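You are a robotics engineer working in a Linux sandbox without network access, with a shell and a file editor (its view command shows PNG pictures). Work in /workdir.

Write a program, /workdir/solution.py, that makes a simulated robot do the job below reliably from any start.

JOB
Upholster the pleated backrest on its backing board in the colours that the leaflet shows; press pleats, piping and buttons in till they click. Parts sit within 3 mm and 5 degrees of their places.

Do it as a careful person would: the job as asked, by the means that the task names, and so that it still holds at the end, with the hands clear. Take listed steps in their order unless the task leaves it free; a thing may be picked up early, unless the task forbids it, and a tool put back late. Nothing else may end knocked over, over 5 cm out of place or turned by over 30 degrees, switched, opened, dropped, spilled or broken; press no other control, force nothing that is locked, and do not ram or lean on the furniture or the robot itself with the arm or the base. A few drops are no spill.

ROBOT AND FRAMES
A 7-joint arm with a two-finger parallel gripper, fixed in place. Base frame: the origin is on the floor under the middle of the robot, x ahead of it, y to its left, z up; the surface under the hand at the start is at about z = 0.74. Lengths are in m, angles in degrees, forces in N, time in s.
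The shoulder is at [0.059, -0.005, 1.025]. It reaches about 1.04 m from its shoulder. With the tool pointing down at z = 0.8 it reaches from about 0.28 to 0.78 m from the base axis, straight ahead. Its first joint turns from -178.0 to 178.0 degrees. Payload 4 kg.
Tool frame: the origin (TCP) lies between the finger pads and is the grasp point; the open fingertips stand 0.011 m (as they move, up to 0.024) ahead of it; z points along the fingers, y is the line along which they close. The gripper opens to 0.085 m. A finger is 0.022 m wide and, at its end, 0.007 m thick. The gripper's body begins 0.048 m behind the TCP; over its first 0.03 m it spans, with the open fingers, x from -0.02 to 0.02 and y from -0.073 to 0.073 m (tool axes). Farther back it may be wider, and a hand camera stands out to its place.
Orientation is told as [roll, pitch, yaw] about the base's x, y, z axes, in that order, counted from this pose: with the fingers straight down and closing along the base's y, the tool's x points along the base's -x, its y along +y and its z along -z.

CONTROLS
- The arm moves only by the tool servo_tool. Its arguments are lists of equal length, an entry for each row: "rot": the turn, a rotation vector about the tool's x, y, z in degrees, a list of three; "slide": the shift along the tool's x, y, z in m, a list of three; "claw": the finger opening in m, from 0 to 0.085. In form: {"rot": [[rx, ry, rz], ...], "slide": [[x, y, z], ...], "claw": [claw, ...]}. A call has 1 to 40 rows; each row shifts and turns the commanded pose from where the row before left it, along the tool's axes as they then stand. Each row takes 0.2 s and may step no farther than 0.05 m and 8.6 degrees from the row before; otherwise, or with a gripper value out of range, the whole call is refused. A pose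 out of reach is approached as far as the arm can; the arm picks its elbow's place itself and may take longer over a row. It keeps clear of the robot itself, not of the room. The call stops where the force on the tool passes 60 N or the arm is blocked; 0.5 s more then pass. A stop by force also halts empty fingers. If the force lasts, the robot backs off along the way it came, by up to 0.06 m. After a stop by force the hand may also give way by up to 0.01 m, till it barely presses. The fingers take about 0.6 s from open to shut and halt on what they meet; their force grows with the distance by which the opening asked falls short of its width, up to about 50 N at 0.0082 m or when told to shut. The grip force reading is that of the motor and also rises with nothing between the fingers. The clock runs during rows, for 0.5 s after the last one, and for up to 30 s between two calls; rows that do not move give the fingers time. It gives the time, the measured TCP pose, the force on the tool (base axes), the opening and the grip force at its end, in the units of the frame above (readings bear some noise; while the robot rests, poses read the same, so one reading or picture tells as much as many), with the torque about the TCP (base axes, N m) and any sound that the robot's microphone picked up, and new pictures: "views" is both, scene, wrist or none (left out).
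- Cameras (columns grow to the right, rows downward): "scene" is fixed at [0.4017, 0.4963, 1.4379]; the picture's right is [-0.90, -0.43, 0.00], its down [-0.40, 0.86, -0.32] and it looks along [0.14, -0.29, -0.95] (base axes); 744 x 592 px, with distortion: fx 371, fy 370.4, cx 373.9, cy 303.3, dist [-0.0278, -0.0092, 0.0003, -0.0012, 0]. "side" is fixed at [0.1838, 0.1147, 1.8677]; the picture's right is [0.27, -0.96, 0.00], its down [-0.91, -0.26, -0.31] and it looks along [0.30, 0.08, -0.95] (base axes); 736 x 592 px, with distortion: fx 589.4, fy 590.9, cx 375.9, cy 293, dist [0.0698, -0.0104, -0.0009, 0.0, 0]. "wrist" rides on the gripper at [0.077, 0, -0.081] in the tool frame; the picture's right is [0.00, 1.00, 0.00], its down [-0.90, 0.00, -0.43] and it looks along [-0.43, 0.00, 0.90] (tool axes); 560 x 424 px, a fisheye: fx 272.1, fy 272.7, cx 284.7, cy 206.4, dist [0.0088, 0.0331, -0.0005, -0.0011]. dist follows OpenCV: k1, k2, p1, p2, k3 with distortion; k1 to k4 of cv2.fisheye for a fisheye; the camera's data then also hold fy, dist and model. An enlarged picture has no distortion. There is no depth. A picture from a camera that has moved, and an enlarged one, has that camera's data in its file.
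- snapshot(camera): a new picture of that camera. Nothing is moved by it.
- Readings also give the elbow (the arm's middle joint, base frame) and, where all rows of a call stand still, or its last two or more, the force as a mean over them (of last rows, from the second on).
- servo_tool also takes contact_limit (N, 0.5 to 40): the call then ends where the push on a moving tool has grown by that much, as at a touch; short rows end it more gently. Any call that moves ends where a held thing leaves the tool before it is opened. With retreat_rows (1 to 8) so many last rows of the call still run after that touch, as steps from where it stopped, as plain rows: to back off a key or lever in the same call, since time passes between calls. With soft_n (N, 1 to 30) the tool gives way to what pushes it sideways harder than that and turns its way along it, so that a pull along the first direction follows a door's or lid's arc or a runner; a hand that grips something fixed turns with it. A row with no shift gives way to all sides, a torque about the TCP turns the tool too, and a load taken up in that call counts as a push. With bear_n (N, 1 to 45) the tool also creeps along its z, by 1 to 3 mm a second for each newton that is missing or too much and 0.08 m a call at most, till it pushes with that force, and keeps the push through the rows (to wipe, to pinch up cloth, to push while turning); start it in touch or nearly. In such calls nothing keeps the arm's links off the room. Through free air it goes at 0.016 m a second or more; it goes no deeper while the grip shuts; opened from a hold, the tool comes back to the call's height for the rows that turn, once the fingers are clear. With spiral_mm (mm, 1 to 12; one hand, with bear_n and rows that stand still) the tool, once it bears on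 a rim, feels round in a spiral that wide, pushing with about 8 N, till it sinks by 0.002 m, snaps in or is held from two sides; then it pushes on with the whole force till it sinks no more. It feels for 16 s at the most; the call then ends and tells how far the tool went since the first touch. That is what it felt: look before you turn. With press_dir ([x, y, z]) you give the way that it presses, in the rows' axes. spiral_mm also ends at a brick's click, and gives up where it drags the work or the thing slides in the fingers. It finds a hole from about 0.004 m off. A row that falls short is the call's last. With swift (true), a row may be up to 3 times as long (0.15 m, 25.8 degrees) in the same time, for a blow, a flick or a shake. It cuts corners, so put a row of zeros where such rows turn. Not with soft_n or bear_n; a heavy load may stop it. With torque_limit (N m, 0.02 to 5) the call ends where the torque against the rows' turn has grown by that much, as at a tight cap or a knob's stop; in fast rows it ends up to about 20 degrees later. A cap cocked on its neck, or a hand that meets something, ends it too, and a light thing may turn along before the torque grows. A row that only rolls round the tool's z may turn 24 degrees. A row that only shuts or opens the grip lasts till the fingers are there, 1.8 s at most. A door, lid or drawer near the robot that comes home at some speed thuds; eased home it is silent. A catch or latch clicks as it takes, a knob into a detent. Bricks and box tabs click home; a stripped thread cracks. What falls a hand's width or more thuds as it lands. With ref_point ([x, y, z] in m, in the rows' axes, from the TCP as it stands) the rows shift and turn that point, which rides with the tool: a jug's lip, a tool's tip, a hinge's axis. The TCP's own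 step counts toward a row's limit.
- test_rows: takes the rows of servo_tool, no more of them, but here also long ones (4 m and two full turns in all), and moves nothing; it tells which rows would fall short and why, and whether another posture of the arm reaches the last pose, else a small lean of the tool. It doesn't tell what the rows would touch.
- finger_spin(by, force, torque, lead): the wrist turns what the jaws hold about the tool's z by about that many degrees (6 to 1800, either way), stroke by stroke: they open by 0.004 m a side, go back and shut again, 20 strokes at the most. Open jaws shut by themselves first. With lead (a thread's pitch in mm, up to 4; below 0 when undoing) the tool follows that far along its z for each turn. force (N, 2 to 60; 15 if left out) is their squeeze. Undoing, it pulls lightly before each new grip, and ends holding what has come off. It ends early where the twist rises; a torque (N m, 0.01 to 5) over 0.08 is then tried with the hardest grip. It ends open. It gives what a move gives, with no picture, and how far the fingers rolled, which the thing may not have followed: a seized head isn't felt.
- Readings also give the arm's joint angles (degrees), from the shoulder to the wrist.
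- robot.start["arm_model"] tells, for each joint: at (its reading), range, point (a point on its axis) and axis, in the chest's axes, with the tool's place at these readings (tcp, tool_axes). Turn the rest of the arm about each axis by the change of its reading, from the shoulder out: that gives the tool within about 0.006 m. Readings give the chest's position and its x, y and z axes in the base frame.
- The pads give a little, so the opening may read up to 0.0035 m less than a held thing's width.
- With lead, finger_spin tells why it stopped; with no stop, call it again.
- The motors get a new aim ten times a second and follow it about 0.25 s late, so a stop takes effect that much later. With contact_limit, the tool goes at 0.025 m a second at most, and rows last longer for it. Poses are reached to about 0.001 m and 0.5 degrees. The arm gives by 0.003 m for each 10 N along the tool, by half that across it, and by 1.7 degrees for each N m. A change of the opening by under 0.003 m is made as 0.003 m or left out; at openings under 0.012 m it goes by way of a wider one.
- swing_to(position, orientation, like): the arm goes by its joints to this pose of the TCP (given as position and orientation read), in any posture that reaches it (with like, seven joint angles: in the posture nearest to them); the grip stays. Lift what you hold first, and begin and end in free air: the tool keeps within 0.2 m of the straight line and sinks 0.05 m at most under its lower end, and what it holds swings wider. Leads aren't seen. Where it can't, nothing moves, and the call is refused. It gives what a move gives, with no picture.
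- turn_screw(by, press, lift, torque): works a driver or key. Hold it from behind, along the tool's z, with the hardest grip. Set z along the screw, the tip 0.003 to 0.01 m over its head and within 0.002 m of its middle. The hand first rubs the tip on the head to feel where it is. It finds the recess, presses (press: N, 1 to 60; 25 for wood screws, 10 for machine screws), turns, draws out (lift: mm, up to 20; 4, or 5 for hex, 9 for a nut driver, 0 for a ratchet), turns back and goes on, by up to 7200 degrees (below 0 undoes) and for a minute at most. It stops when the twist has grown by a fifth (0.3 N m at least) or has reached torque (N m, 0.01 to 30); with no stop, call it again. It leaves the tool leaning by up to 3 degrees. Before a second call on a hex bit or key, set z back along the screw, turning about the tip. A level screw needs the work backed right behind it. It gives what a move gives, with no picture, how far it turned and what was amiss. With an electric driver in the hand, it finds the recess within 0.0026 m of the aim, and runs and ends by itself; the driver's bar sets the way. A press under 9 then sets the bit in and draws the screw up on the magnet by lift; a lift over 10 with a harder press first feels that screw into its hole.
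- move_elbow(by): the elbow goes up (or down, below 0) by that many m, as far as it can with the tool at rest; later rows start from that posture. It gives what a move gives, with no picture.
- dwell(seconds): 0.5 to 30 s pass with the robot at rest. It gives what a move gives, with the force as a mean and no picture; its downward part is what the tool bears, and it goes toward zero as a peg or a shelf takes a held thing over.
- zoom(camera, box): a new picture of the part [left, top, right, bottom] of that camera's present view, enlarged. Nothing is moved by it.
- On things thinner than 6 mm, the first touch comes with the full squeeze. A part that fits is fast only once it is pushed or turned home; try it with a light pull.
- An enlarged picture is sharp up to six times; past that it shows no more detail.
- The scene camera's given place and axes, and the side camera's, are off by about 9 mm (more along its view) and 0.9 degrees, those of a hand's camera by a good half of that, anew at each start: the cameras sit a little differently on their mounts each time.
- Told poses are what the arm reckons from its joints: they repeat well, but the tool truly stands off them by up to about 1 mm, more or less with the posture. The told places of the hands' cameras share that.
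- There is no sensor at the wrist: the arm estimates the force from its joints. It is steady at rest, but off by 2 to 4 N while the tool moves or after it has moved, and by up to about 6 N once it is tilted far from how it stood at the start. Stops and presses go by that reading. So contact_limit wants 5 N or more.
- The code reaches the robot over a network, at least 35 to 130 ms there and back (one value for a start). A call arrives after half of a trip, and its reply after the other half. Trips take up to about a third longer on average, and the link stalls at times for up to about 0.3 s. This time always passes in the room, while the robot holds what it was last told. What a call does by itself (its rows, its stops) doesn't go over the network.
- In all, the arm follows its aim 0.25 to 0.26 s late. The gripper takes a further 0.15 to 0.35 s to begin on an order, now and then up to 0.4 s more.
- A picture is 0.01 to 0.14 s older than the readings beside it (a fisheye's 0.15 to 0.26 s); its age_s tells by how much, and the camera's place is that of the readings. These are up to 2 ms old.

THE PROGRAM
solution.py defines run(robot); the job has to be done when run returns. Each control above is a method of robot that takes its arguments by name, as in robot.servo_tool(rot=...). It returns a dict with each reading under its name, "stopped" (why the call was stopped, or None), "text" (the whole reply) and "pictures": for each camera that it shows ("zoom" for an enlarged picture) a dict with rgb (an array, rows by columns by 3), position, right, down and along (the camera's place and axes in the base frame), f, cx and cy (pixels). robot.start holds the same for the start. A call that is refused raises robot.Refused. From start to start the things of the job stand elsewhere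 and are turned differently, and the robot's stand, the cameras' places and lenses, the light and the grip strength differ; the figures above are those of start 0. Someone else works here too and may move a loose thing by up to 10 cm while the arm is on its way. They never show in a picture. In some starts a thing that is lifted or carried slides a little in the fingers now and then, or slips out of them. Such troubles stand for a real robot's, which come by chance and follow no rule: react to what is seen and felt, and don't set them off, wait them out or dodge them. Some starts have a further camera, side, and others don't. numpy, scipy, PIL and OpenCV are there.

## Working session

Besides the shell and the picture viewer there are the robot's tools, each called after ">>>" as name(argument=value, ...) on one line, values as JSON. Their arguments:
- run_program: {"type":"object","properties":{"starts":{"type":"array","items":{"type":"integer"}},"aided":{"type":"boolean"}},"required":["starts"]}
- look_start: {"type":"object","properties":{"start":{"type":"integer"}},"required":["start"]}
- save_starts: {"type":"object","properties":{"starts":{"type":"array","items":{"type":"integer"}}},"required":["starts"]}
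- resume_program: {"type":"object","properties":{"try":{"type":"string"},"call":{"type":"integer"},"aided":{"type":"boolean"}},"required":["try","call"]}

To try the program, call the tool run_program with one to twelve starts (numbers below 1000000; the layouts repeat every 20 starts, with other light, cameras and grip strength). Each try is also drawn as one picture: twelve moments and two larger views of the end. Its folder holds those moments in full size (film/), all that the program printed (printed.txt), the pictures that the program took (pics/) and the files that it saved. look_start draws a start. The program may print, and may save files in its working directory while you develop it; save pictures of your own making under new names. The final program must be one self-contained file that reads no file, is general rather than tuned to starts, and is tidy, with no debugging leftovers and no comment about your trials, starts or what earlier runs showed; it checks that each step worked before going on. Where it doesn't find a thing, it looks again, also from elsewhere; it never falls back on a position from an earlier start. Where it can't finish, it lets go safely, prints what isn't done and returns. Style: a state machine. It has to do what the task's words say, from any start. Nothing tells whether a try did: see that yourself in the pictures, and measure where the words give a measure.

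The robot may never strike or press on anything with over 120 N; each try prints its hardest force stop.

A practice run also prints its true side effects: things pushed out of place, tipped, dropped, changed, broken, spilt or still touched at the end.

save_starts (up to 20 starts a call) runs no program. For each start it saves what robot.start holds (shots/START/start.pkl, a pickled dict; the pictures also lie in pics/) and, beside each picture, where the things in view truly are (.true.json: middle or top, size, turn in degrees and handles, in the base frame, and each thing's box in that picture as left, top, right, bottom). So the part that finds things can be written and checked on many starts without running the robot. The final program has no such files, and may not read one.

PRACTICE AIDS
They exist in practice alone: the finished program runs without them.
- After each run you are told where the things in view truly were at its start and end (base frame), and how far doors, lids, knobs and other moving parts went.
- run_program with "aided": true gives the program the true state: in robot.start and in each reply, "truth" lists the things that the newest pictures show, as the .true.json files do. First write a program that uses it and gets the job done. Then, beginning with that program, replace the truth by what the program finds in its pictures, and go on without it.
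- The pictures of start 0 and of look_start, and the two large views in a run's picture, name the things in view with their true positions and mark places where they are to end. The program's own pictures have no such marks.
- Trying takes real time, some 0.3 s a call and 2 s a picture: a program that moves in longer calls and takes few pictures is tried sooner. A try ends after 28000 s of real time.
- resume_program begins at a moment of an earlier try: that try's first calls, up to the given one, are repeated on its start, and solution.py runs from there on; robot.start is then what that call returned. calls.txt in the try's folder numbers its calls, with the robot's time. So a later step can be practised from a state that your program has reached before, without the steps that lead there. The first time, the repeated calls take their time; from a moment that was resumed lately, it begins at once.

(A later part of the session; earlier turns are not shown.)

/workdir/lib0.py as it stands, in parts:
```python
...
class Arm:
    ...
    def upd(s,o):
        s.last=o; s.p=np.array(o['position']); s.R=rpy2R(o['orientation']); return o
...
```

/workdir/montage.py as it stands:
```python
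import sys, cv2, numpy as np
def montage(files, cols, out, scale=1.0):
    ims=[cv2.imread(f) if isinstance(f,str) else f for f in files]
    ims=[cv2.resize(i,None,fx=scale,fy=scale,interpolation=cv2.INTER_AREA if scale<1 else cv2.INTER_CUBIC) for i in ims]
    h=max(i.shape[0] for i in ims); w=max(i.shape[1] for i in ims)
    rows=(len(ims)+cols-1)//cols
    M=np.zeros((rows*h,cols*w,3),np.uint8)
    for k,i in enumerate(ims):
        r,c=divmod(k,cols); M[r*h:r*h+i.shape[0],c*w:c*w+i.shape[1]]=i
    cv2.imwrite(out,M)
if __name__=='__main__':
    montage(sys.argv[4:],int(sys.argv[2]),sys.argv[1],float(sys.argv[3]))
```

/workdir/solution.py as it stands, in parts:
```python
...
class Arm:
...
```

>>> run_program(starts=[0], aided=true)

```text
start 0: the program ran to its end; ended at 14 s after 13 calls; force stops 0; side effects: none; picture: runs/002_start0/film.png
truly, at the start (base frame, m): vinyl bolster middle [0.716, -0.005, 0.76], turned -44.0 degrees; vinyl bolster middle [0.788, -0.038, 0.76], turned -45.0 degrees; vinyl pleat middle [0.325, 0.224, 0.758], turned -143.0 degrees; vinyl pleat middle [0.406, 0.471, 0.758], turned -45.0 degrees; vinyl pleat middle [0.206, 0.375, 0.758], turned -49.0 degrees; vinyl pleat middle [0.428, 0.363, 0.758], turned -46.0 degrees; vinyl pleat middle [0.282, 0.347, 0.758], turned -45.0 degrees; tufting button middle [0.456, 0.334, 0.747], turned 148.0 degrees; tufting button middle [0.206, 0.47, 0.747], turned 173.0 degrees; tufting button middle [0.271, 0.578, 0.744], turned -156.0 degrees; tufting button middle [0.243, 0.51, 0.747], turned 124.0 degrees; tufting button middle [0.375, 0.635, 0.748], turned 152.0 degrees; tufting button middle [0.426, 0.559, 0.747], turned -24.0 degrees; piping strip middle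 [0.861, -0.25, 0.746], turned 127.0 degrees; piping strip middle [0.829, -0.065, 0.749], turned 135.0 degrees; piping strip middle [0.809, -0.181, 0.762], turned -45.0 degrees
truly, at the end (base frame, m): vinyl bolster middle [0.716, -0.005, 0.76], turned -44.0 degrees; vinyl bolster middle [0.788, -0.038, 0.76], turned -45.0 degrees; vinyl pleat middle [0.325, 0.224, 0.758], turned -143.0 degrees; vinyl pleat middle [0.406, 0.471, 0.758], turned -45.0 degrees; vinyl pleat middle [0.206, 0.375, 0.758], turned -49.0 degrees; vinyl pleat middle [0.428, 0.363, 0.758], turned -46.0 degrees; vinyl pleat middle [0.282, 0.347, 0.758], turned -45.0 degrees; tufting button middle [0.456, 0.334, 0.747], turned 148.0 degrees; tufting button middle [0.206, 0.47, 0.747], turned 173.0 degrees; tufting button middle [0.271, 0.578, 0.744], turned -156.0 degrees; tufting button middle [0.243, 0.51, 0.747], turned 124.0 degrees; tufting button middle [0.375, 0.635, 0.748], turned 152.0 degrees; tufting button middle [0.426, 0.559, 0.747], turned -24.0 degrees; piping strip middle [0.861, -0.25, 0.746], turned 127.0 degrees; piping strip middle [0.829, -0.065, 0.749], turned 135.0 degrees; piping strip middle [0.809, -0.181, 0.762], turned -45.0 degrees
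op_z': [0.732, 0.764]}, {'name': 'tufting button', 'centre': [0.426, 0.559, 0.747], 'size': [0.022, 0.022, 0.06], 'yaw': -24.0, 'tilt': 81, 'foot_top_z': [0.727, 0.768]}, {'name': 'piping strip', 'centre': [0.861, -0.25, 0.746], 'size': [0.013, 0.134, 0.033], 'yaw': 127.0, 'tilt': 82, 'foot_top_z': [0.737, 0.755]}, {'name': 'piping strip', 'centre': [0.829, -0.065, 0.749], 'size': [0.013, 0.134, 0.033], 'yaw': 135.0, 'tilt': 98, 'foot_top_z': [0.74, 0.757]}, {'name': 'piping strip', 'centre': [0.809, -0.181, 0.762], 'size': [0.013, 0.134, 0.033], 'yaw': -45.0, 'tilt': 0, 'foot_top_z': [0.746, 0.779]}]
2.50 times; it has an f, cx and cy of its own
{'position': array([0.1838, 0.1147, 1.8677]), 'right': array([ 0.27  , -0.9629,  0.    ]), 'down': array([-0.9147, -0.2565, -0.3123]), 'along': array([ 0.3007,  0.0843, -0.95  ]), 'f': 1472.2, 'cx': 506.0, 'cy': 645.5, 'age_s': 0.021} (589, 736, 3)
go [0.5 0.2 1. ] [ 0.  0. 45.] -> [0.5002, 0.2006, 1.0] [0.0, 0.1, 45.4] None [-0.5, -0.1, 0.1] [-8.7, 38.5, -60.8, 80.0, 33.5, 80.7, 173.4] 2.1
go [0.52 0.22 0.98] [  0. -25.  45.] -> [0.5196, 0.2194, 0.9801] [-0.2, -25.0, 44.8] None [-0.7, 1.1, 0.3] [-28.3, 36.8, -74.6, 103.8, 45.8, 45.7, 162.7] 3.4
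clock: 3.4
position: [0.5196, 0.2194, 0.9801]
orientation: [-0.2, -25.0, 44.8]
wrist_force: [-0.7, 1.1, 0.3]
ft_torque: [-0.05, -0.11, -0.06]
finger_gap: 0.0851
gripper_force: 0.1
joint angles: [-28.3, 36.8, -74.6, 103.8, 45.8, 45.7, 162.7]
elbow: [0.273, -0.1259, 1.3649]
joints allow a turn about the tool's z of: [360.0, -30.0]
chest position: [0.0002, 0.0001, 1.0248]
chest axes: [[1.0, 0.0, 0.0], [0.0, 1.0, 0.0], [0.0, 0.0, 1.0]]
{'position': array([0.4445, 0.1469, 1.0202]), 'right': array([-0.7043,  0.7099, -0.0037]), 'down': array([0.4497, 0.45  , 0.7715]), 'along': array([ 0.5494,  0.5418, -0.6361]), 'f': 316.9, 'cx': 289.7, 'cy': 226.8, 'age_s': 0.227} (560, 560, 3)
go [0.55 0.13 0.95] [-0. 25. 45.] -> [0.5487, 0.1297, 0.9489] [0.1, 24.7, 44.7] None [0.0, 0.1, 1.5] [-1.4, 64.8, -73.5, 53.3, 58.1, 117.3, 175.1] 5.6
go [0.33 0.47 0.95] [-0. 25. 45.] -> [0.3297, 0.4696, 0.9505] [-0.1, 25.3, 44.9] None [-0.1, -1.2, 0.4] [43.9, 67.5, -66.1, 34.1, 44.3, 117.7, 145.9] 8.0
go [0.55 0.13 0.95] [ 0.  0. 45.] -> [0.552, 0.1304, 0.9496] [0.2, 0.0, 45.3] None [0.1, 0.5, -0.7] [-20.7, 55.3, -79.4, 80.1, 53.8, 87.1, 170.2] 10.5
go [ 0.76 -0.1   0.92] [0. 0. 0.] -> [0.7459, -0.0841, 0.9215] [-0.1, -0.2, 2.9] None [-0.4, 1.7, 0.5] [-15.6, 76.2, -101.9, 22.4, 95.7, 107.0, 175.5] 14.2
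```

```bash
cd /workdir; ls -R runs | head -50; cat runs/002_start0/calls.txt
```

```text
runs:
002_start0

runs/002_start0:
calls.txt
film
film.png
pics
printed.txt
solution.py

runs/002_start0/film:
00_0s.png
01_0s.png
02_3s.png
03_3s.png
04_3s.png
05_3s.png
06_10s.png
07_10s.png
08_10s.png
09_10s.png
10_14s.png
11_14s.png

runs/002_start0/pics:
000_scene.json
000_scene.png
000_side.json
000_side.png
000_wrist.json
000_wrist.png
001_zoom.json
001_zoom.png
002_zoom.json
002_zoom.png
003_zoom.json
003_zoom.png
005_scene.json
005_scene.png
005_wrist.json
005_wrist.png
006_zoom.json
006_zoom.png
007_wrist.json
007_wrist.png
008_zoom.json
008_zoom.png
009_wrist.json
009_wrist.png
1 0.1 s zoom
2 0.1 s zoom
3 0.2 s zoom
4 2.1 s servo_tool
5 3.4 s servo_tool
6 3.5 s zoom
7 5.6 s servo_tool
8 5.7 s zoom
9 8.0 s servo_tool
10 8.1 s zoom
11 10.5 s servo_tool
12 14.2 s servo_tool
13 14.3 s zoom
```

```bash
cd /workdir; P=runs/002_start0/pics; ls $P; python3 montage.py v/m1.png 2 1.3 $P/001_zoom.png $P/006_zoom.png $P/002_zoom.png $P/003_zoom.png;  python3 montage.py v/m2.png 3 1.1 $P/007_wrist.png $P/009_wrist.png $P/012_wrist.png $P/008_zoom.png $P/010_zoom.png $P/013_zoom.png
```

```text
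000_scene.json
000_scene.png
000_side.json
000_side.png
000_wrist.json
000_wrist.png
001_zoom.json
001_zoom.png
002_zoom.json
002_zoom.png
003_zoom.json
003_zoom.png
005_scene.json
005_scene.png
005_wrist.json
005_wrist.png
006_zoom.json
006_zoom.png
007_wrist.json
007_wrist.png
008_zoom.json
008_zoom.png
009_wrist.json
009_wrist.png
010_zoom.json
010_zoom.png
013_wrist.json
013_wrist.png
014_zoom.json
014_zoom.png[ WARN:0@0.025] global loadsave.cpp:275 findDecoder imread_('runs/002_start0/pics/012_wrist.png'): can't open/read file: check file path/integrity
[ WARN:0@0.046] global loadsave.cpp:275 findDecoder imread_('runs/002_start0/pics/013_zoom.png'): can't open/read file: check file path/integrity
Traceback (most recent call last):
  File "/workdir/montage.py", line 12, in <module>
    montage(sys.argv[4:],int(sys.argv[2]),sys.argv[1],float(sys.argv[3]))
    ~~~~~~~^^^^^^^^^^^^^^^^^^^^^^^^^^^^^^^^^^^^^^^^^^^^^^^^^^^^^^^^^^^^^^
  File "/workdir/montage.py", line 4, in montage
    ims=[cv2.resize(i,None,fx=scale,fy=scale,interpolation=cv2.INTER_AREA if scale<1 else cv2.INTER_CUBIC) for i in ims]
         ~~~~~~~~~~^^^^^^^^^^^^^^^^^^^^^^^^^^^^^^^^^^^^^^^^^^^^^^^^^^^^^^^^^^^^^^^^^^^^^^^^^^^^^^^^^^^^^^^
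cv2.error: OpenCV(4.12.0) /io/opencv/modules/imgproc/src/resize.cpp:4208: error: (-215:Assertion failed) !ssize.empty() in function 'resize'
```

View /workdir/v/m1.png

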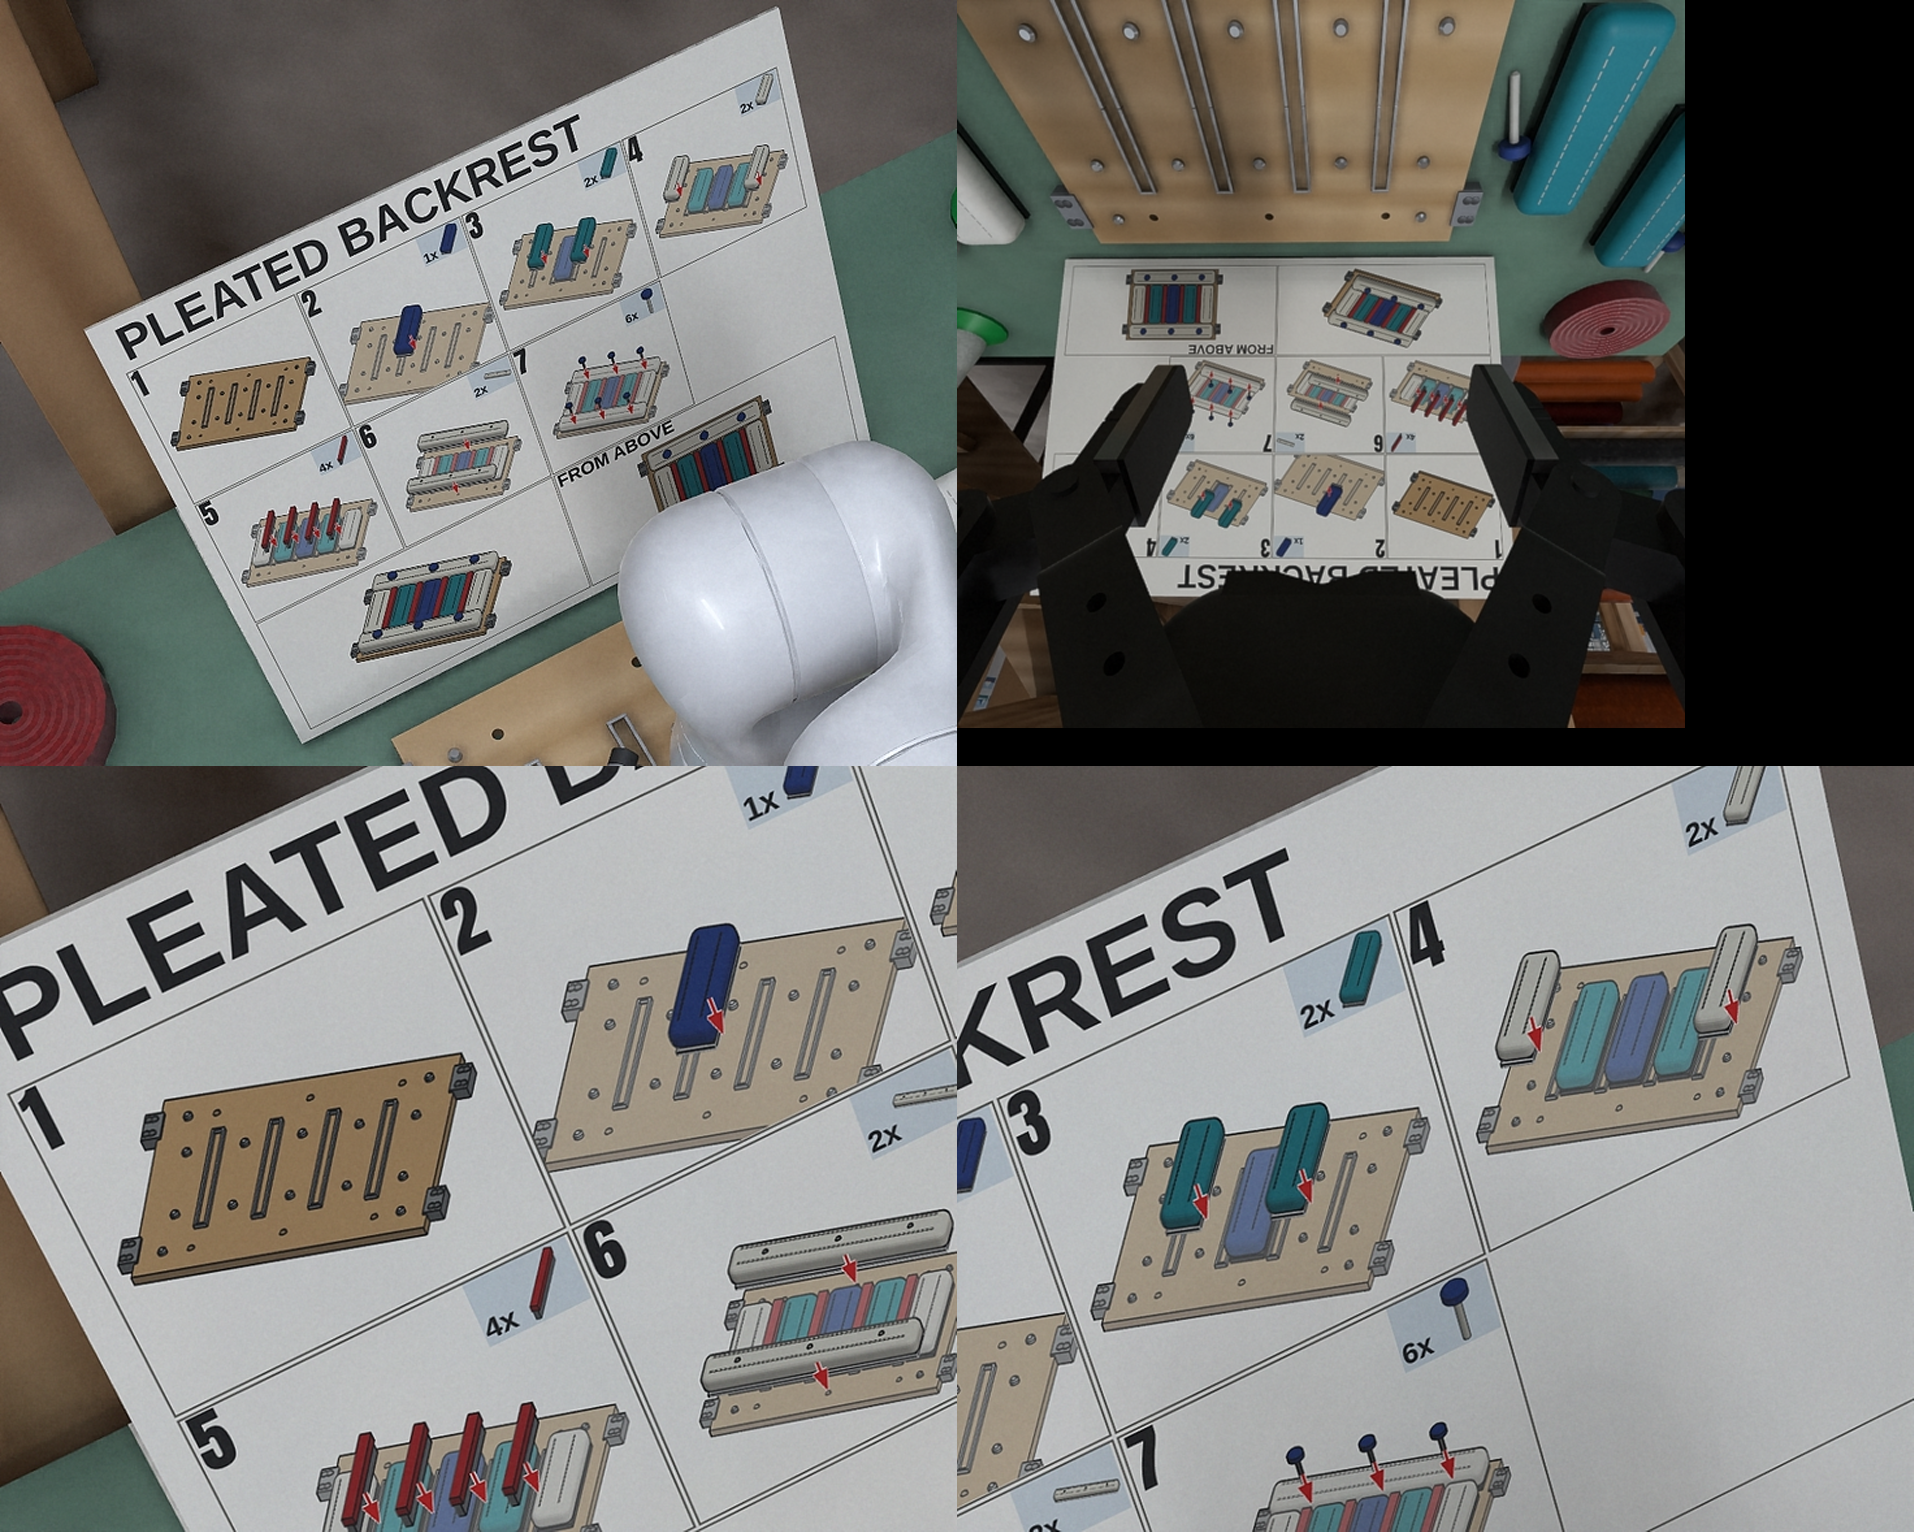

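View /workdir/v/m2.png

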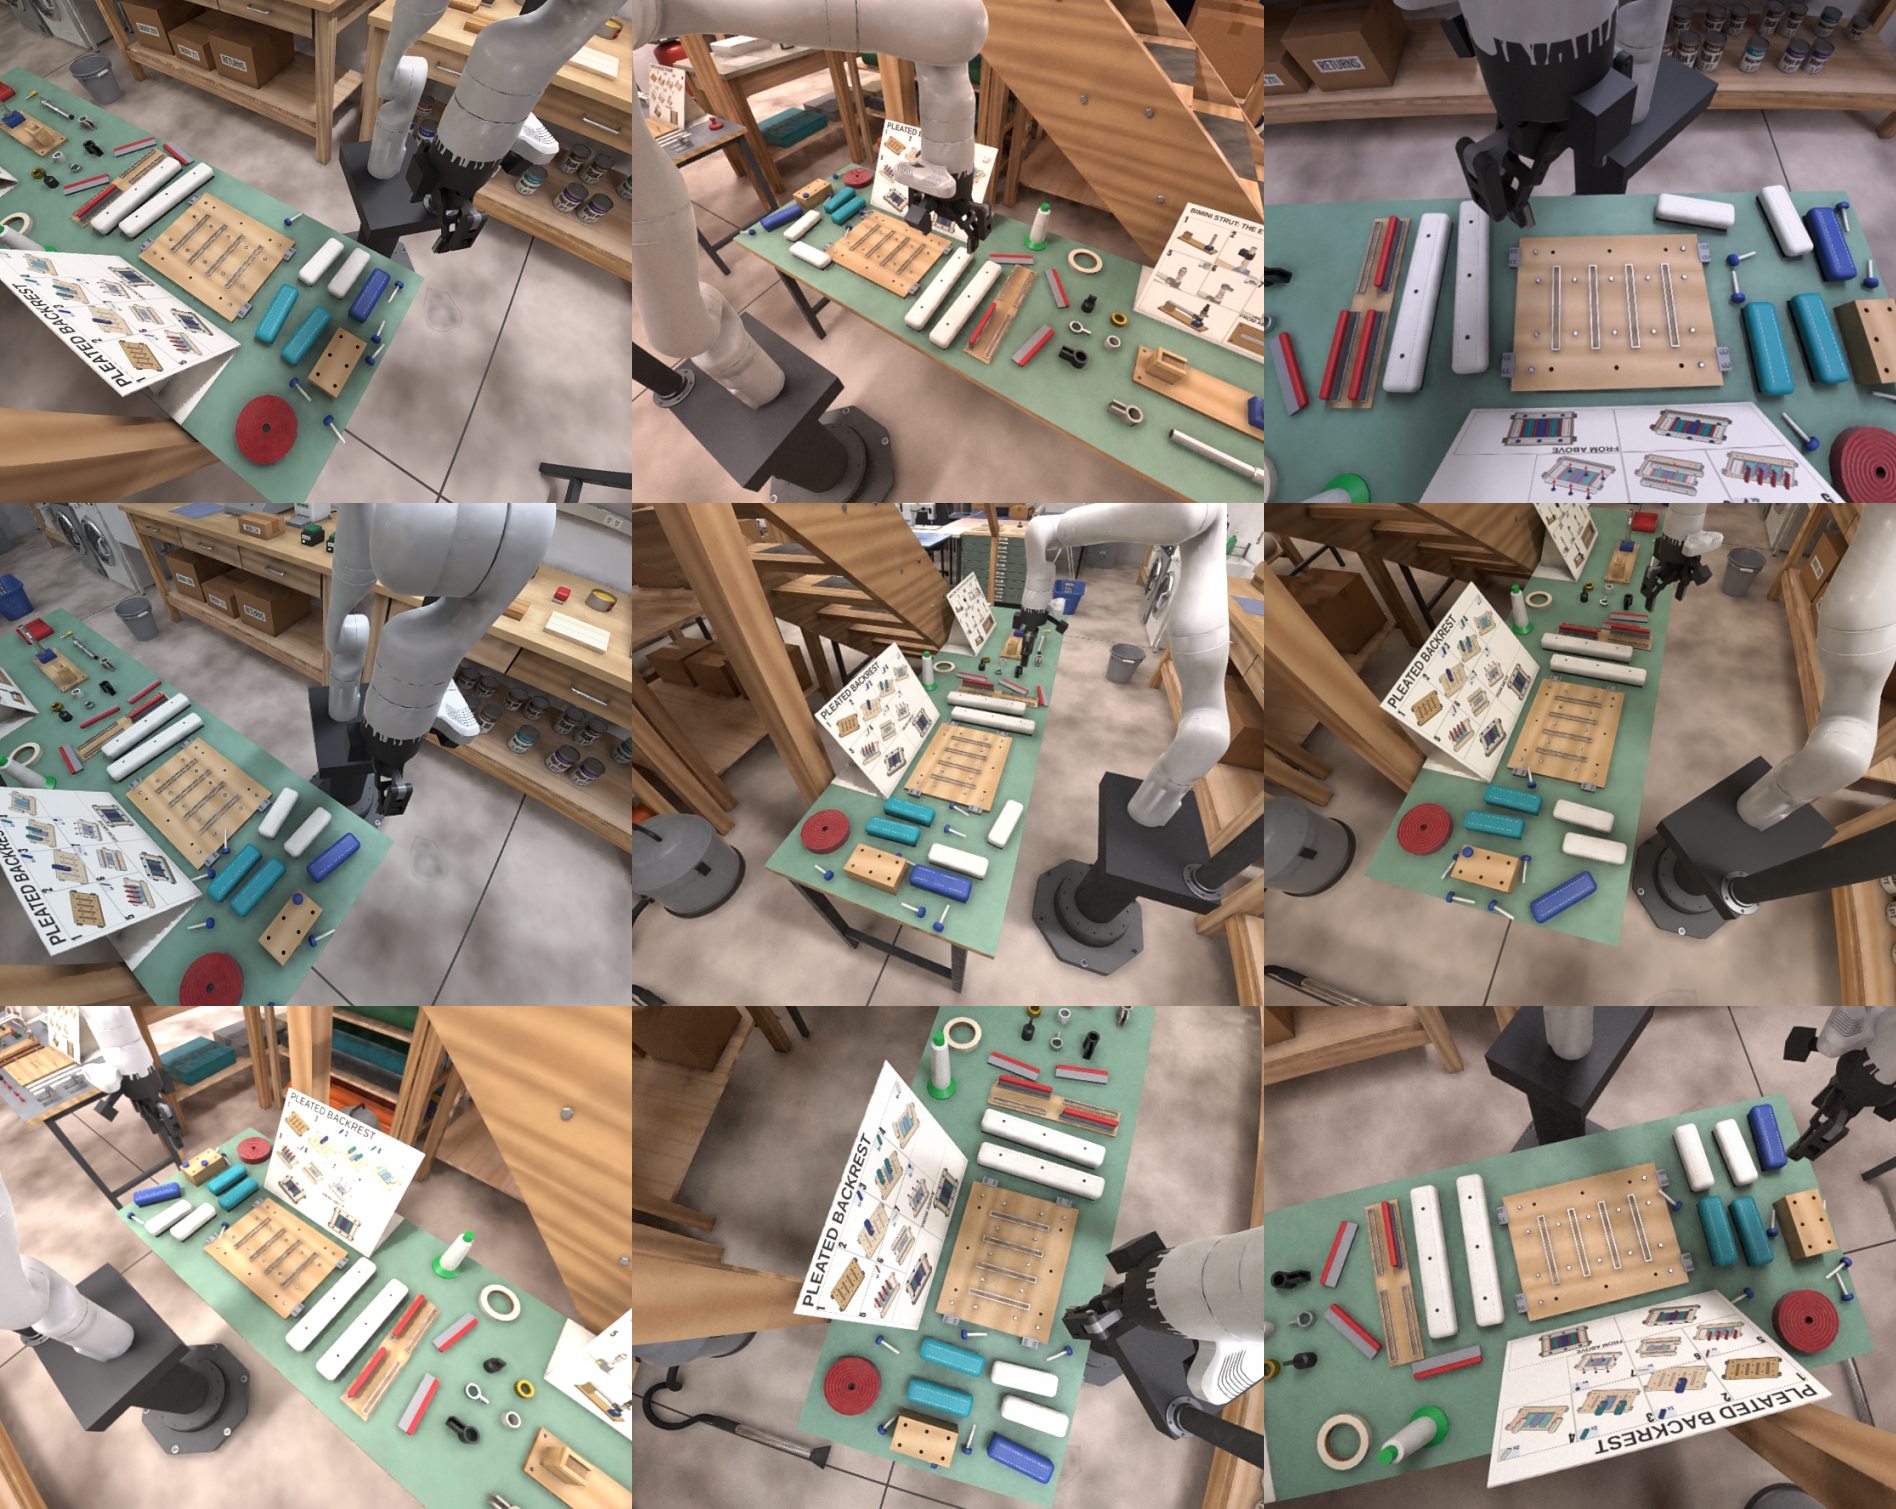

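```bash
cd /workdir; P=runs/002_start0/pics; python3 montage.py v/m2.png 3 1.1 $P/007_wrist.png $P/009_wrist.png $P/013_wrist.png $P/008_zoom.png $P/010_zoom.png $P/014_zoom.png; cat $P/008_zoom.json $P/007_wrist.json
```

```text
{"position": [0.5224, 0.1053, 1.0541], "right": [-0.7024, 0.7118, 0.0005], "down": [0.7117, 0.7023, 0.014], "along": [0.0097, 0.0102, -0.9999], "f": 322.0, "cx": 289.6, "cy": 316.8, "age_s": 0.202}{"position": [0.5225, 0.1053, 1.0541], "right": [-0.7024, 0.7118, 0.0008], "down": [0.7118, 0.7023, 0.0143], "along": [0.0097, 0.0106, -0.9999], "f": 272.1, "cx": 284.7, "cy": 206.4, "fy": 272.7, "dist": [0.0088, 0.0331, -0.0005, -0.0011], "model": "fisheye", "age_s": 0.208}
```

View /workdir/v/m2.png

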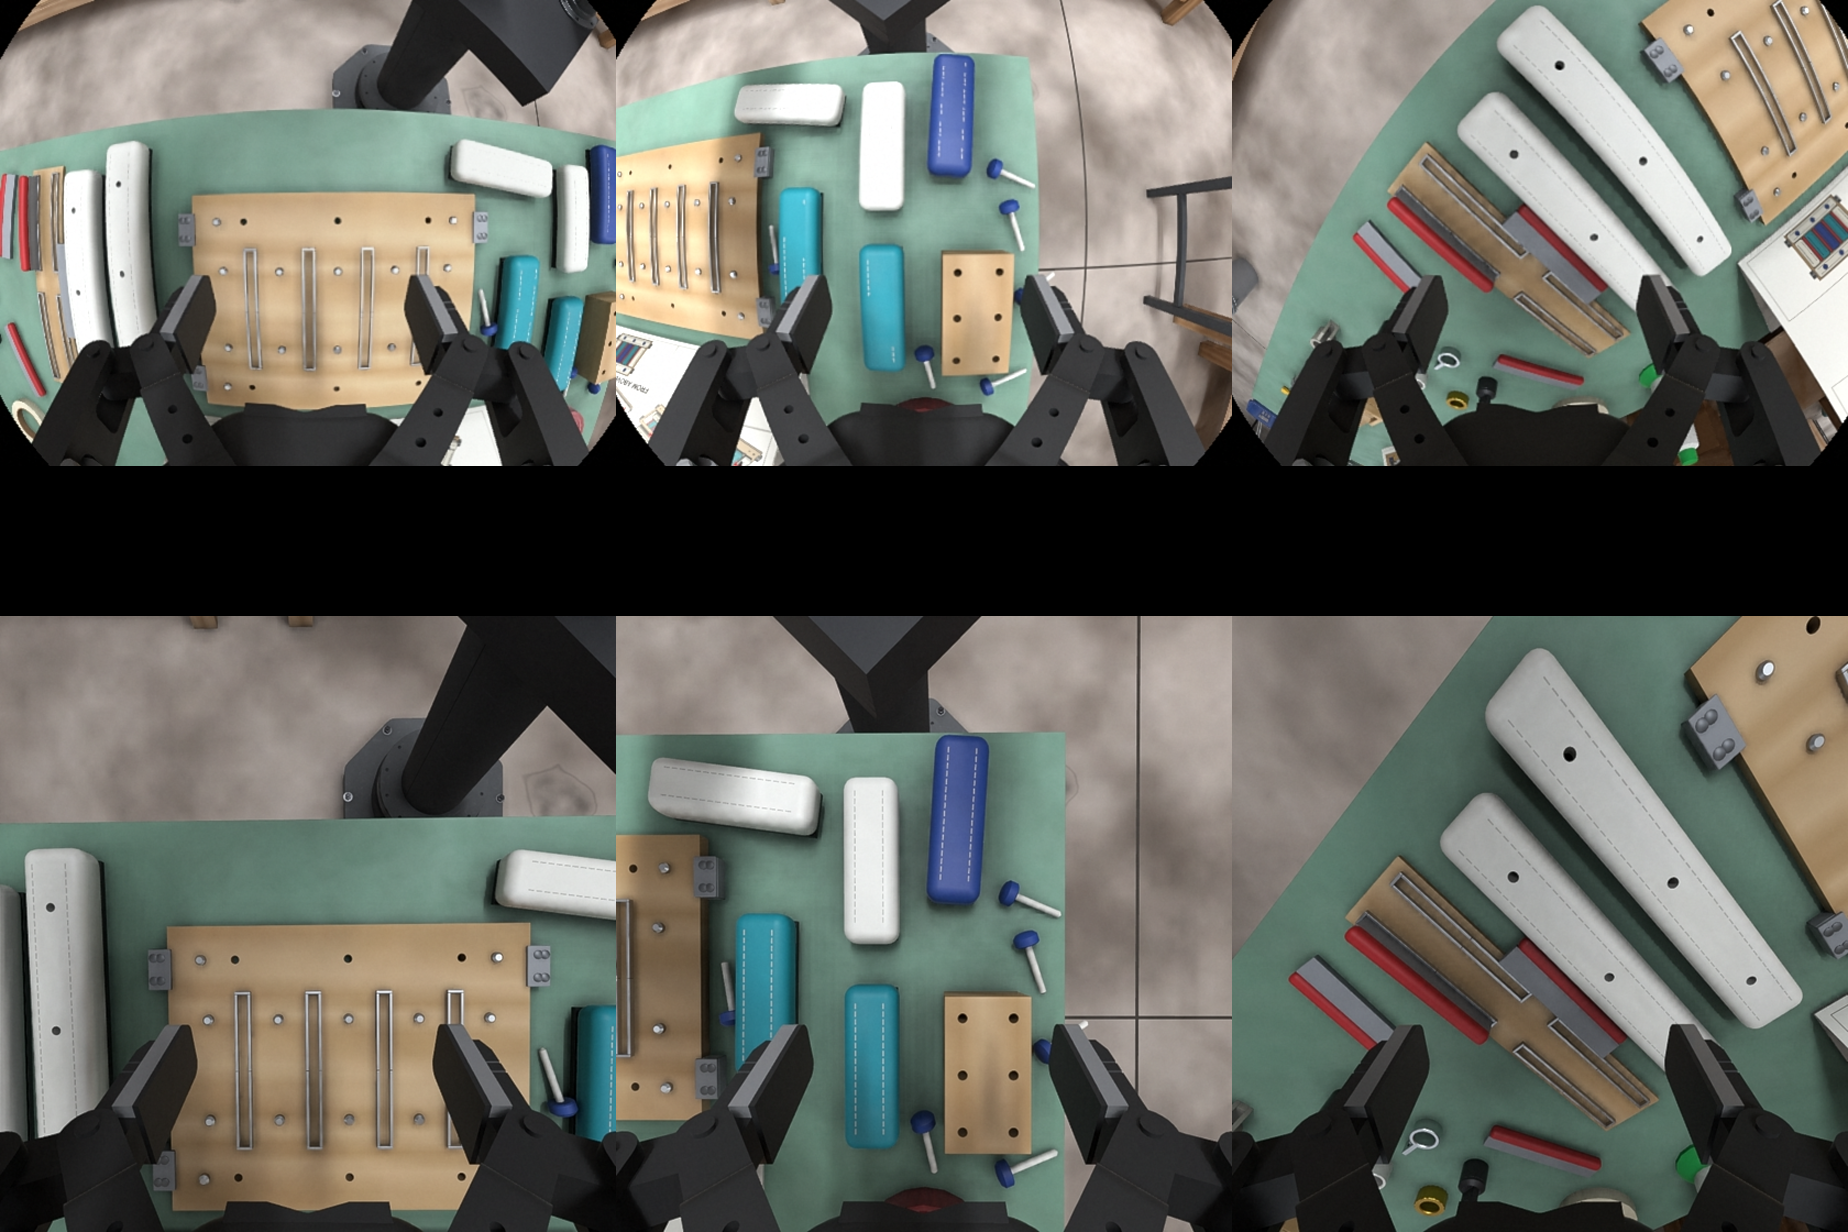

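```bash
cd /workdir; cat > kin.py <<'E'
import numpy as np, pickle
from scipy.spatial.transform import Rotation as Rot
R0=np.diag([-1.,1.,-1.])
def rpy2R(o): return Rot.from_euler('xyz',o,degrees=True).as_matrix()@R0
def R2rpy(R): return Rot.from_matrix(R@R0).as_euler('xyz',degrees=True)
def rod(a,t):
    K=np.array([[0,-a[2],a[1]],[a[2],0,-a[0]],[-a[1],a[0],0]]); return np.eye(3)+np.sin(t)*K+(1-np.cos(t))*K@K
class Kin:
    def __init__(s,start):
        m=start['arm_model']; s.at=np.radians(m['at']); s.lim=np.radians(m['range'])
        c=np.array(start['chest position']); s.pt=np.array(m['point'])+c
        s.ax=np.array(m['axis']); s.ax/=np.linalg.norm(s.ax,axis=1)[:,None]
        s.tcp=np.array(m['tcp'])+c; s.R=np.array(m['tool_axes']).T
    def fk(s,q):
        R=np.eye(3); t=np.zeros(3); P=[];A=[]
        for i in range(7):
            P.append(R@s.pt[i]+t); A.append(R@s.ax[i])
            Ri=rod(s.ax[i],q[i]-s.at[i]); t=t+R@(s.pt[i]-Ri@s.pt[i]); R=R@Ri
        return R@s.tcp+t,R@s.R,np.array(P),np.array(A)
E
python3 - <<'E'
from kin import *
import json
np.set_printoptions(precision=4,suppress=True,linewidth=150)
for i in [0,1,7]:
    s=pickle.load(open(f'shots/{i}/start.pkl','rb')); k=Kin(s)
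    p,R,P,A=k.fk(np.zeros(7)); print(p,R,P,A,sep='\n')
s=pickle.load(open(f'shots/0/start.pkl','rb')); k=Kin(s)
for q in [[-28.3, 36.8, -74.6, 103.8, 45.8, 45.7, 162.7],[-15.6, 76.2, -101.9, 22.4, 95.7, 107.0, 175.5],[0,30,0,90,0,60,90]]:
    p,R,P,A=k.fk(np.radians(q)); print(p,R2rpy(R))
for i in range(20):
    s=pickle.load(open(f'shots/{i}/start.pkl','rb'))
    T={}
    for c in ['scene','side','wrist']:
        for t in json.load(open(f'shots/{i}/pics/000_{c}.true.json'))['things']: T[(t['name'],tuple(t['centre']))]=t
    T=list(T.values())
    print(i,s['arm_model']['point'][0][:2],len(T),'strips',[(round(np.hypot(*t['centre'][:2]),2),t['centre'][2],t['tilt']) for t in T if 'strip' in t['name']],'bolst',[(round(np.hypot(*t['centre'][:2]),2),t['yaw']) for t in T if 'bols' in t['name']],'btn',[(t['tilt']) for t in T if 'butt' in t['name']],'pl',[(t['tilt']) for t in T if 'pleat' in t['name']])
E
```

```text
[0.0601 0.0014 2.0695]
[[-1.      0.0002 -0.    ]
 [-0.0002 -1.     -0.0001]
 [-0.     -0.0001  1.    ]]
[[ 0.0602  0.0001  0.8964]
 [ 0.0602 -0.0053  1.0248]
 [ 0.0602 -0.0117  1.2352]
 [ 0.0602 -0.0053  1.4456]
 [ 0.0602  0.0011  1.6541]
 [ 0.0602  0.0013  1.76  ]
 [ 0.0601  0.0014  1.9275]]
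[[ 0.      0.      1.    ]
 [-0.      1.      0.    ]
 [ 0.     -0.     -1.    ]
 [-0.0002  1.     -0.    ]
 [ 0.      0.     -1.    ]
 [-0.0002  1.      0.    ]
 [ 0.      0.0001 -1.    ]]
[0.06   0.0014 2.0696]
[[-1.     -0.0001 -0.0001]
 [ 0.0001 -1.     -0.0001]
 [-0.0001 -0.0001  1.    ]]
[[ 0.0601  0.0001  0.8965]
 [ 0.0601 -0.0052  1.0249]
 [ 0.0601 -0.0117  1.2352]
 [ 0.0601 -0.0052  1.4457]
 [ 0.0601  0.0012  1.6541]
 [ 0.0602  0.0013  1.7601]
 [ 0.0601  0.0014  1.9275]]
[[ 0.      0.      1.    ]
 [ 0.0001  1.      0.    ]
 [ 0.     -0.     -1.    ]
 [ 0.      1.      0.0001]
 [ 0.0001  0.0001 -1.    ]
 [ 0.0001  1.      0.    ]
 [ 0.0001  0.0001 -1.    ]]
[0.0602 0.0014 2.0693]
[[-1.     -0.      0.0001]
 [ 0.     -1.     -0.0001]
 [ 0.0001 -0.0001  1.    ]]
[[ 0.06    0.      0.8963]
 [ 0.06   -0.0054  1.0247]
 [ 0.06   -0.0118  1.2351]
 [ 0.06   -0.0054  1.4455]
 [ 0.0601  0.001   1.6539]
 [ 0.0601  0.0012  1.7598]
 [ 0.0601  0.0014  1.9272]]
[[ 0.      0.      1.    ]
 [-0.      1.      0.    ]
 [ 0.      0.     -1.    ]
 [-0.      1.      0.    ]
 [-0.      0.     -1.    ]
 [-0.      1.      0.    ]
 [-0.0001  0.0001 -1.    ]]
[0.5194 0.2193 0.9799] [ -0.145  -24.9511  44.8241]
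[ 0.7461 -0.0838  0.9212] [-0.0056 -0.2705  2.8857]
[0.5429 0.0015 0.9225] [  0.002    0.0032 -89.9935]
0 [0.06, 0.0] 16 strips [(np.float64(0.9), 0.746, 82), (np.float64(0.83), 0.749, 98), (np.float64(0.83), 0.762, 0)] bolst [(np.float64(0.72), -44.0), (np.float64(0.79), -45.0)] btn [81, 81, 72, 81, 80, 81] pl [0, 0, 0, 0, 0]
1 [0.06, 0.0] 16 strips [(np.float64(0.91), 0.746, 82), (np.float64(0.83), 0.762, 0), (np.float64(0.8), 0.746, 82)] bolst [(np.float64(0.62), -90.0), (np.float64(0.7), -89.0)] btn [81, 81, 81, 80, 80, 81] pl [0, 0, 0, 0, 0]
2 [0.06, 0.0] 16 strips [(np.float64(0.8), 0.746, 82), (np.float64(0.88), 0.746, 82), (np.float64(0.75), 0.762, 0)] bolst [(np.float64(0.66), -43.0), (np.float64(0.74), -46.0)] btn [81, 81, 81, 97, 80, 80] pl [0, 0, 0, 0, 0]
3 [0.06, 0.0] 16 strips [(np.float64(0.64), 0.762, 0), (np.float64(0.77), 0.762, 0), (np.float64(0.73), 0.749, 92)] bolst [(np.float64(0.58), -44.0), (np.float64(0.66), -50.0)] btn [81, 80, 80, 73, 80, 81] pl [0, 0, 0, 0, 0]
4 [0.06, 0.0] 16 strips [(np.float64(0.67), 0.746, 82), (np.float64(0.7), 0.762, 0), (np.float64(0.81), 0.746, 82)] bolst [(np.float64(0.52), -92.0), (np.float64(0.58), -91.0)] btn [76, 81, 81, 81, 80, 87] pl [0, 0, 0, 0, 0]
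5 [0.06, 0.0] 16 strips [(np.float64(0.79), 0.746, 82), (np.float64(0.64), 0.746, 82), (np.float64(0.81), 0.746, 82)] bolst [(np.float64(0.51), -87.0), (np.float64(0.56), -90.0)] btn [81, 81, 0, 94, 81, 80] pl [0, 0, 0, 0, 0]
6 [0.06, 0.0] 16 strips [(np.float64(0.64), 0.762, 0), (np.float64(0.77), 0.762, 0), (np.float64(0.78), 0.756, 0)] bolst [(np.float64(0.6), -87.0), (np.float64(0.64), -89.0)] btn [81, 81, 81, 78, 80, 81] pl [0, 0, 0, 0, 0]
7 [0.06, 0.0] 16 strips [(np.float64(0.64), 0.746, 82), (np.float64(0.7), 0.762, 0), (np.float64(0.6), 0.762, 0)] bolst [(np.float64(0.53), -88.0), (np.float64(0.6), -91.0)] btn [81, 80, 96, 81, 81, 80] pl [0, 0, 0, 0, 0]
8 [0.06, 0.0] 16 strips [(np.float64(0.72), 0.762, 0), (np.float64(0.86), 0.749, 96), (np.float64(0.8), 0.748, 92)] bolst [(np.float64(0.64), -90.0), (np.float64(0.71), -89.0)] btn [81, 81, 81, 80, 80, 81] pl [0, 0, 0, 0, 0]
9 [0.06, 0.0] 16 strips [(np.float64(0.5), 0.762, 0), (np.float64(0.64), 0.762, 0), (np.float64(0.57), 0.746, 82)] bolst [(np.float64(0.5), -86.0), (np.float64(0.56), -89.0)] btn [81, 81, 80, 80, 81, 81] pl [0, 0, 0, 0, 0]
10 [0.06, 0.0] 16 strips [(np.float64(0.83), 0.746, 82), (np.float64(0.83), 0.762, 0), (np.float64(0.75), 0.746, 82)] bolst [(np.float64(0.65), 80.0), (np.float64(0.74), -88.0)] btn [80, 81, 0, 67, 96, 81] pl [0, 0, 0, 0, 0]
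11 [0.06, 0.0] 16 strips [(np.float64(0.97), 0.746, 82), (np.float64(0.9), 0.762, 0), (np.float64(0.87), 0.746, 82)] bolst [(np.float64(0.7), -51.0), (np.float64(0.79), -45.0)] btn [81, 81, 78, 80, 80, 80] pl [0, 0, 0, 0, 0]
12 [0.06, 0.0] 16 strips [(np.float64(0.57), 0.762, 0), (np.float64(0.77), 0.746, 82), (np.float64(0.82), 0.746, 82)] bolst [(np.float64(0.54), -89.0), (np.float64(0.57), 88.0)] btn [81, 81, 81, 0, 80, 98] pl [0, 0, 0, 0, 0]
13 [0.06, 0.0] 16 strips [(np.float64(0.57), 0.762, 0), (np.float64(0.7), 0.762, 0), (np.float64(0.8), 0.746, 82)] bolst [(np.float64(0.51), -130.0), (np.float64(0.58), -137.0)] btn [81, 81, 81, 81, 80, 81] pl [0, 0, 0, 0, 0]
14 [0.06, 0.0] 16 strips [(np.float64(0.71), 0.762, 0), (np.float64(0.89), 0.746, 82), (np.float64(0.78), 0.746, 82)] bolst [(np.float64(0.65), -50.0), (np.float64(0.69), -44.0)] btn [81, 98, 81, 0, 81, 69] pl [0, 0, 0, 0, 0]
15 [0.06, 0.0] 16 strips [(np.float64(0.73), 0.746, 82), (np.float64(0.89), 0.746, 82), (np.float64(0.62), 0.748, 72)] bolst [(np.float64(0.6), -89.0), (np.float64(0.69), -87.0)] btn [81, 81, 81, 80, 81, 81] pl [0, 0, 0, 0, 0]
16 [0.06, 0.0] 16 strips [(np.float64(0.84), 0.746, 82), (np.float64(0.83), 0.762, 0), (np.float64(0.75), 0.762, 0)] bolst [(np.float64(0.65), -45.0), (np.float64(0.75), -45.0)] btn [81, 81, 81, 96, 80, 0] pl [0, 0, 0, 0, 0]
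17 [0.06, 0.0] 16 strips [(np.float64(0.64), 0.762, 0), (np.float64(0.76), 0.762, 0), (np.float64(0.76), 0.746, 82)] bolst [(np.float64(0.59), -91.0), (np.float64(0.65), -92.0)] btn [0, 81, 81, 97, 0, 80] pl [0, 0, 0, 0, 0]
18 [0.06, 0.0] 16 strips [(np.float64(0.64), 0.762, 0), (np.float64(0.76), 0.746, 82), (np.float64(0.87), 0.746, 82)] bolst [(np.float64(0.6), -47.0), (np.float64(0.66), -49.0)] btn [81, 81, 80, 80, 80, 81] pl [0, 0, 0, 0, 0]
19 [0.06, 0.0] 16 strips [(np.float64(0.57), 0.762, 0), (np.float64(0.75), 0.746, 82), (np.float64(0.77), 0.746, 82)] bolst [(np.float64(0.52), -138.0), (np.float64(0.57), -137.0)] btn [81, 81, 81, 96, 80, 80] pl [0, 0, 0, 0, 0]
```

```bash
cd /workdir; cat >> kin.py <<'E'
    def ik(s,p,R,q0,pref=None,iters=80):
        q=np.array(q0,float); lo=s.lim[:,0]+0.05; hi=s.lim[:,1]-0.05
        for it in range(iters):
            t,Rc,P,A=s.fk(q)
            e=np.r_[p-t,0.3*Rot.from_matrix(R@Rc.T).as_rotvec()]
            J=np.vstack([np.cross(A,t-P).T,0.3*A.T])
            Ji=J.T@np.linalg.inv(J@J.T+1e-4*np.eye(6))
            g=np.zeros(7); g[2]=-0.3*q[2]
            g+=-np.maximum(0,q-(hi-0.3))*2+np.maximum(0,(lo+0.3)-q)*2
            d=Ji@e+(np.eye(7)-Ji@J)@g*(0.5 if it<iters-15 else 0)
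            d*=min(1,0.3/np.abs(d).max()) if np.abs(d).max()>0 else 1
            q=np.clip(q+d,lo,hi)
        return q,np.linalg.norm(e)
    def solve(s,p,R):
        az=np.arctan2(p[1],p[0]-0.06); best=None
        for q7 in (-2,0,2):
            q,e=s.ik(p,R,[az,0.7,0,1.4,0,1.0,q7])
            c=e*1000+abs(q[2])+0.3*abs(q[4])
            if best is None or c<best[0]: best=(c,q,e)
        return best[1],best[2]
E
cat kin.py lib0.py > lib1.py; cat >> lib1.py <<'E'
def cam_pose(target,dist,az,el):
    """tool pose so that the wrist camera looks at target from direction az (looking along az), el degrees down"""
    R=rpy2R([0,el-64.5,az]); along=R@np.array([-0.43,0,0.903]); c=np.array(target)-dist*along
    return c-R@np.array([0.077,0,-0.081]),R
def swing(a,k,p,R):
    q,e=k.solve(np.array(p,float),R)
    o=a.upd(a.r.swing_to(position=[float(x) for x in p],orientation=[float(x) for x in R2rpy(R)],like=np.degrees(q).tolist()))
    print('swing',np.round(p,4),np.round(np.degrees(q)),round(e,4),'->',o['position'],o['orientation'],o['stopped'],o['joint angles'],o['clock'])
    return o
def zoomc(robot,half=60,c=(285,206)):
    return robot.zoom(camera='wrist',box=[c[0]-half,c[1]-half,c[0]+half,c[1]+half])
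E
python3 - <<'E'
import json
for t in json.load(open('/workdir/shots/7/pics/000_scene.true.json'))['things']: print(t['name'],t['centre'],t['yaw'],t['tilt'])
E
```

```text
vinyl bolster [0.468, -0.253, 0.76] -88.0 0
vinyl bolster [0.492, -0.348, 0.76] -91.0 0
vinyl pleat [0.322, 0.083, 0.758] -15.0 0
vinyl pleat [0.587, 0.287, 0.758] -85.0 0
vinyl pleat [0.362, 0.394, 0.758] -95.0 0
vinyl pleat [0.57, 0.216, 0.758] -90.0 0
vinyl pleat [0.403, 0.319, 0.758] -88.0 0
tufting button [0.294, 0.31, 0.747] 164.0 81
tufting button [0.666, 0.424, 0.748] -33.0 80
tufting button [0.528, 0.151, 0.754] 61.0 96
tufting button [0.519, 0.451, 0.747] 178.0 81
tufting button [0.362, 0.219, 0.747] 146.0 81
tufting button [0.543, 0.334, 0.748] -15.0 80
piping strip [0.346, -0.535, 0.746] -116.0 82
piping strip [0.566, -0.406, 0.762] -90.0 0
piping strip [0.394, -0.45, 0.762] -90.0 0
```

>>> look_start(start=7)

```text
clock: 0.0
position: [0.5141, -0.1761, 1.0455]
orientation: [0.0, 0.0, 0.1]
wrist_force: [0.0, 0.0, 0.0]
ft_torque: [0.0, 0.0, 0.0]
finger_gap: 0.0851
gripper_force: 0.1
joint angles: [-0.1, 26.8, 34.9, 75.5, -15.1, 82.3, -145.8]
elbow: [0.253, -0.0069, 1.3992]
chest position: [0.0, 0.0, 1.0247]
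chest axes: [[1.0, 0.0, 0.0], [0.0, 1.0, 0.0], [0.0, 0.0, 1.0]]
pictures: runs/003_start7/pics/000_scene.png, runs/003_start7/pics/000_wrist.png, runs/003_start7/pics/000_side.png
```

```bash
cd /workdir; cat lib1.py > solution.py; cat >> solution.py <<'E'
def run(robot):
    a=Arm(robot); k=Kin(robot.start)
    def look(t,d,az,el,half=60):
        p,R=cam_pose(t,d,az,el)
        swing(a,k,p,R); robot.dwell(seconds=0.5); zoomc(robot,half)
    # lying strip seen along its axis: long axis azimuth -26
    c=np.array([0.346,-0.535,0.746]); u=np.array([np.cos(np.radians(-26)),np.sin(np.radians(-26)),0])
    look(c,0.22,-116,85,95)
    look(c-0.067*u,0.22,-26,35,40)
    c=np.array([0.394,-0.45,0.762])
    look(c-[0.067,0,0],0.25,0,35,45)
    look([0.48,-0.43,0.75],0.25,-90,45,120)
    look([0.50,-0.05,0.75],0.2,-90,45,70)
    look([0.362, 0.219, 0.747],0.22,56,60,50)
E
```

```text
(no output)
```

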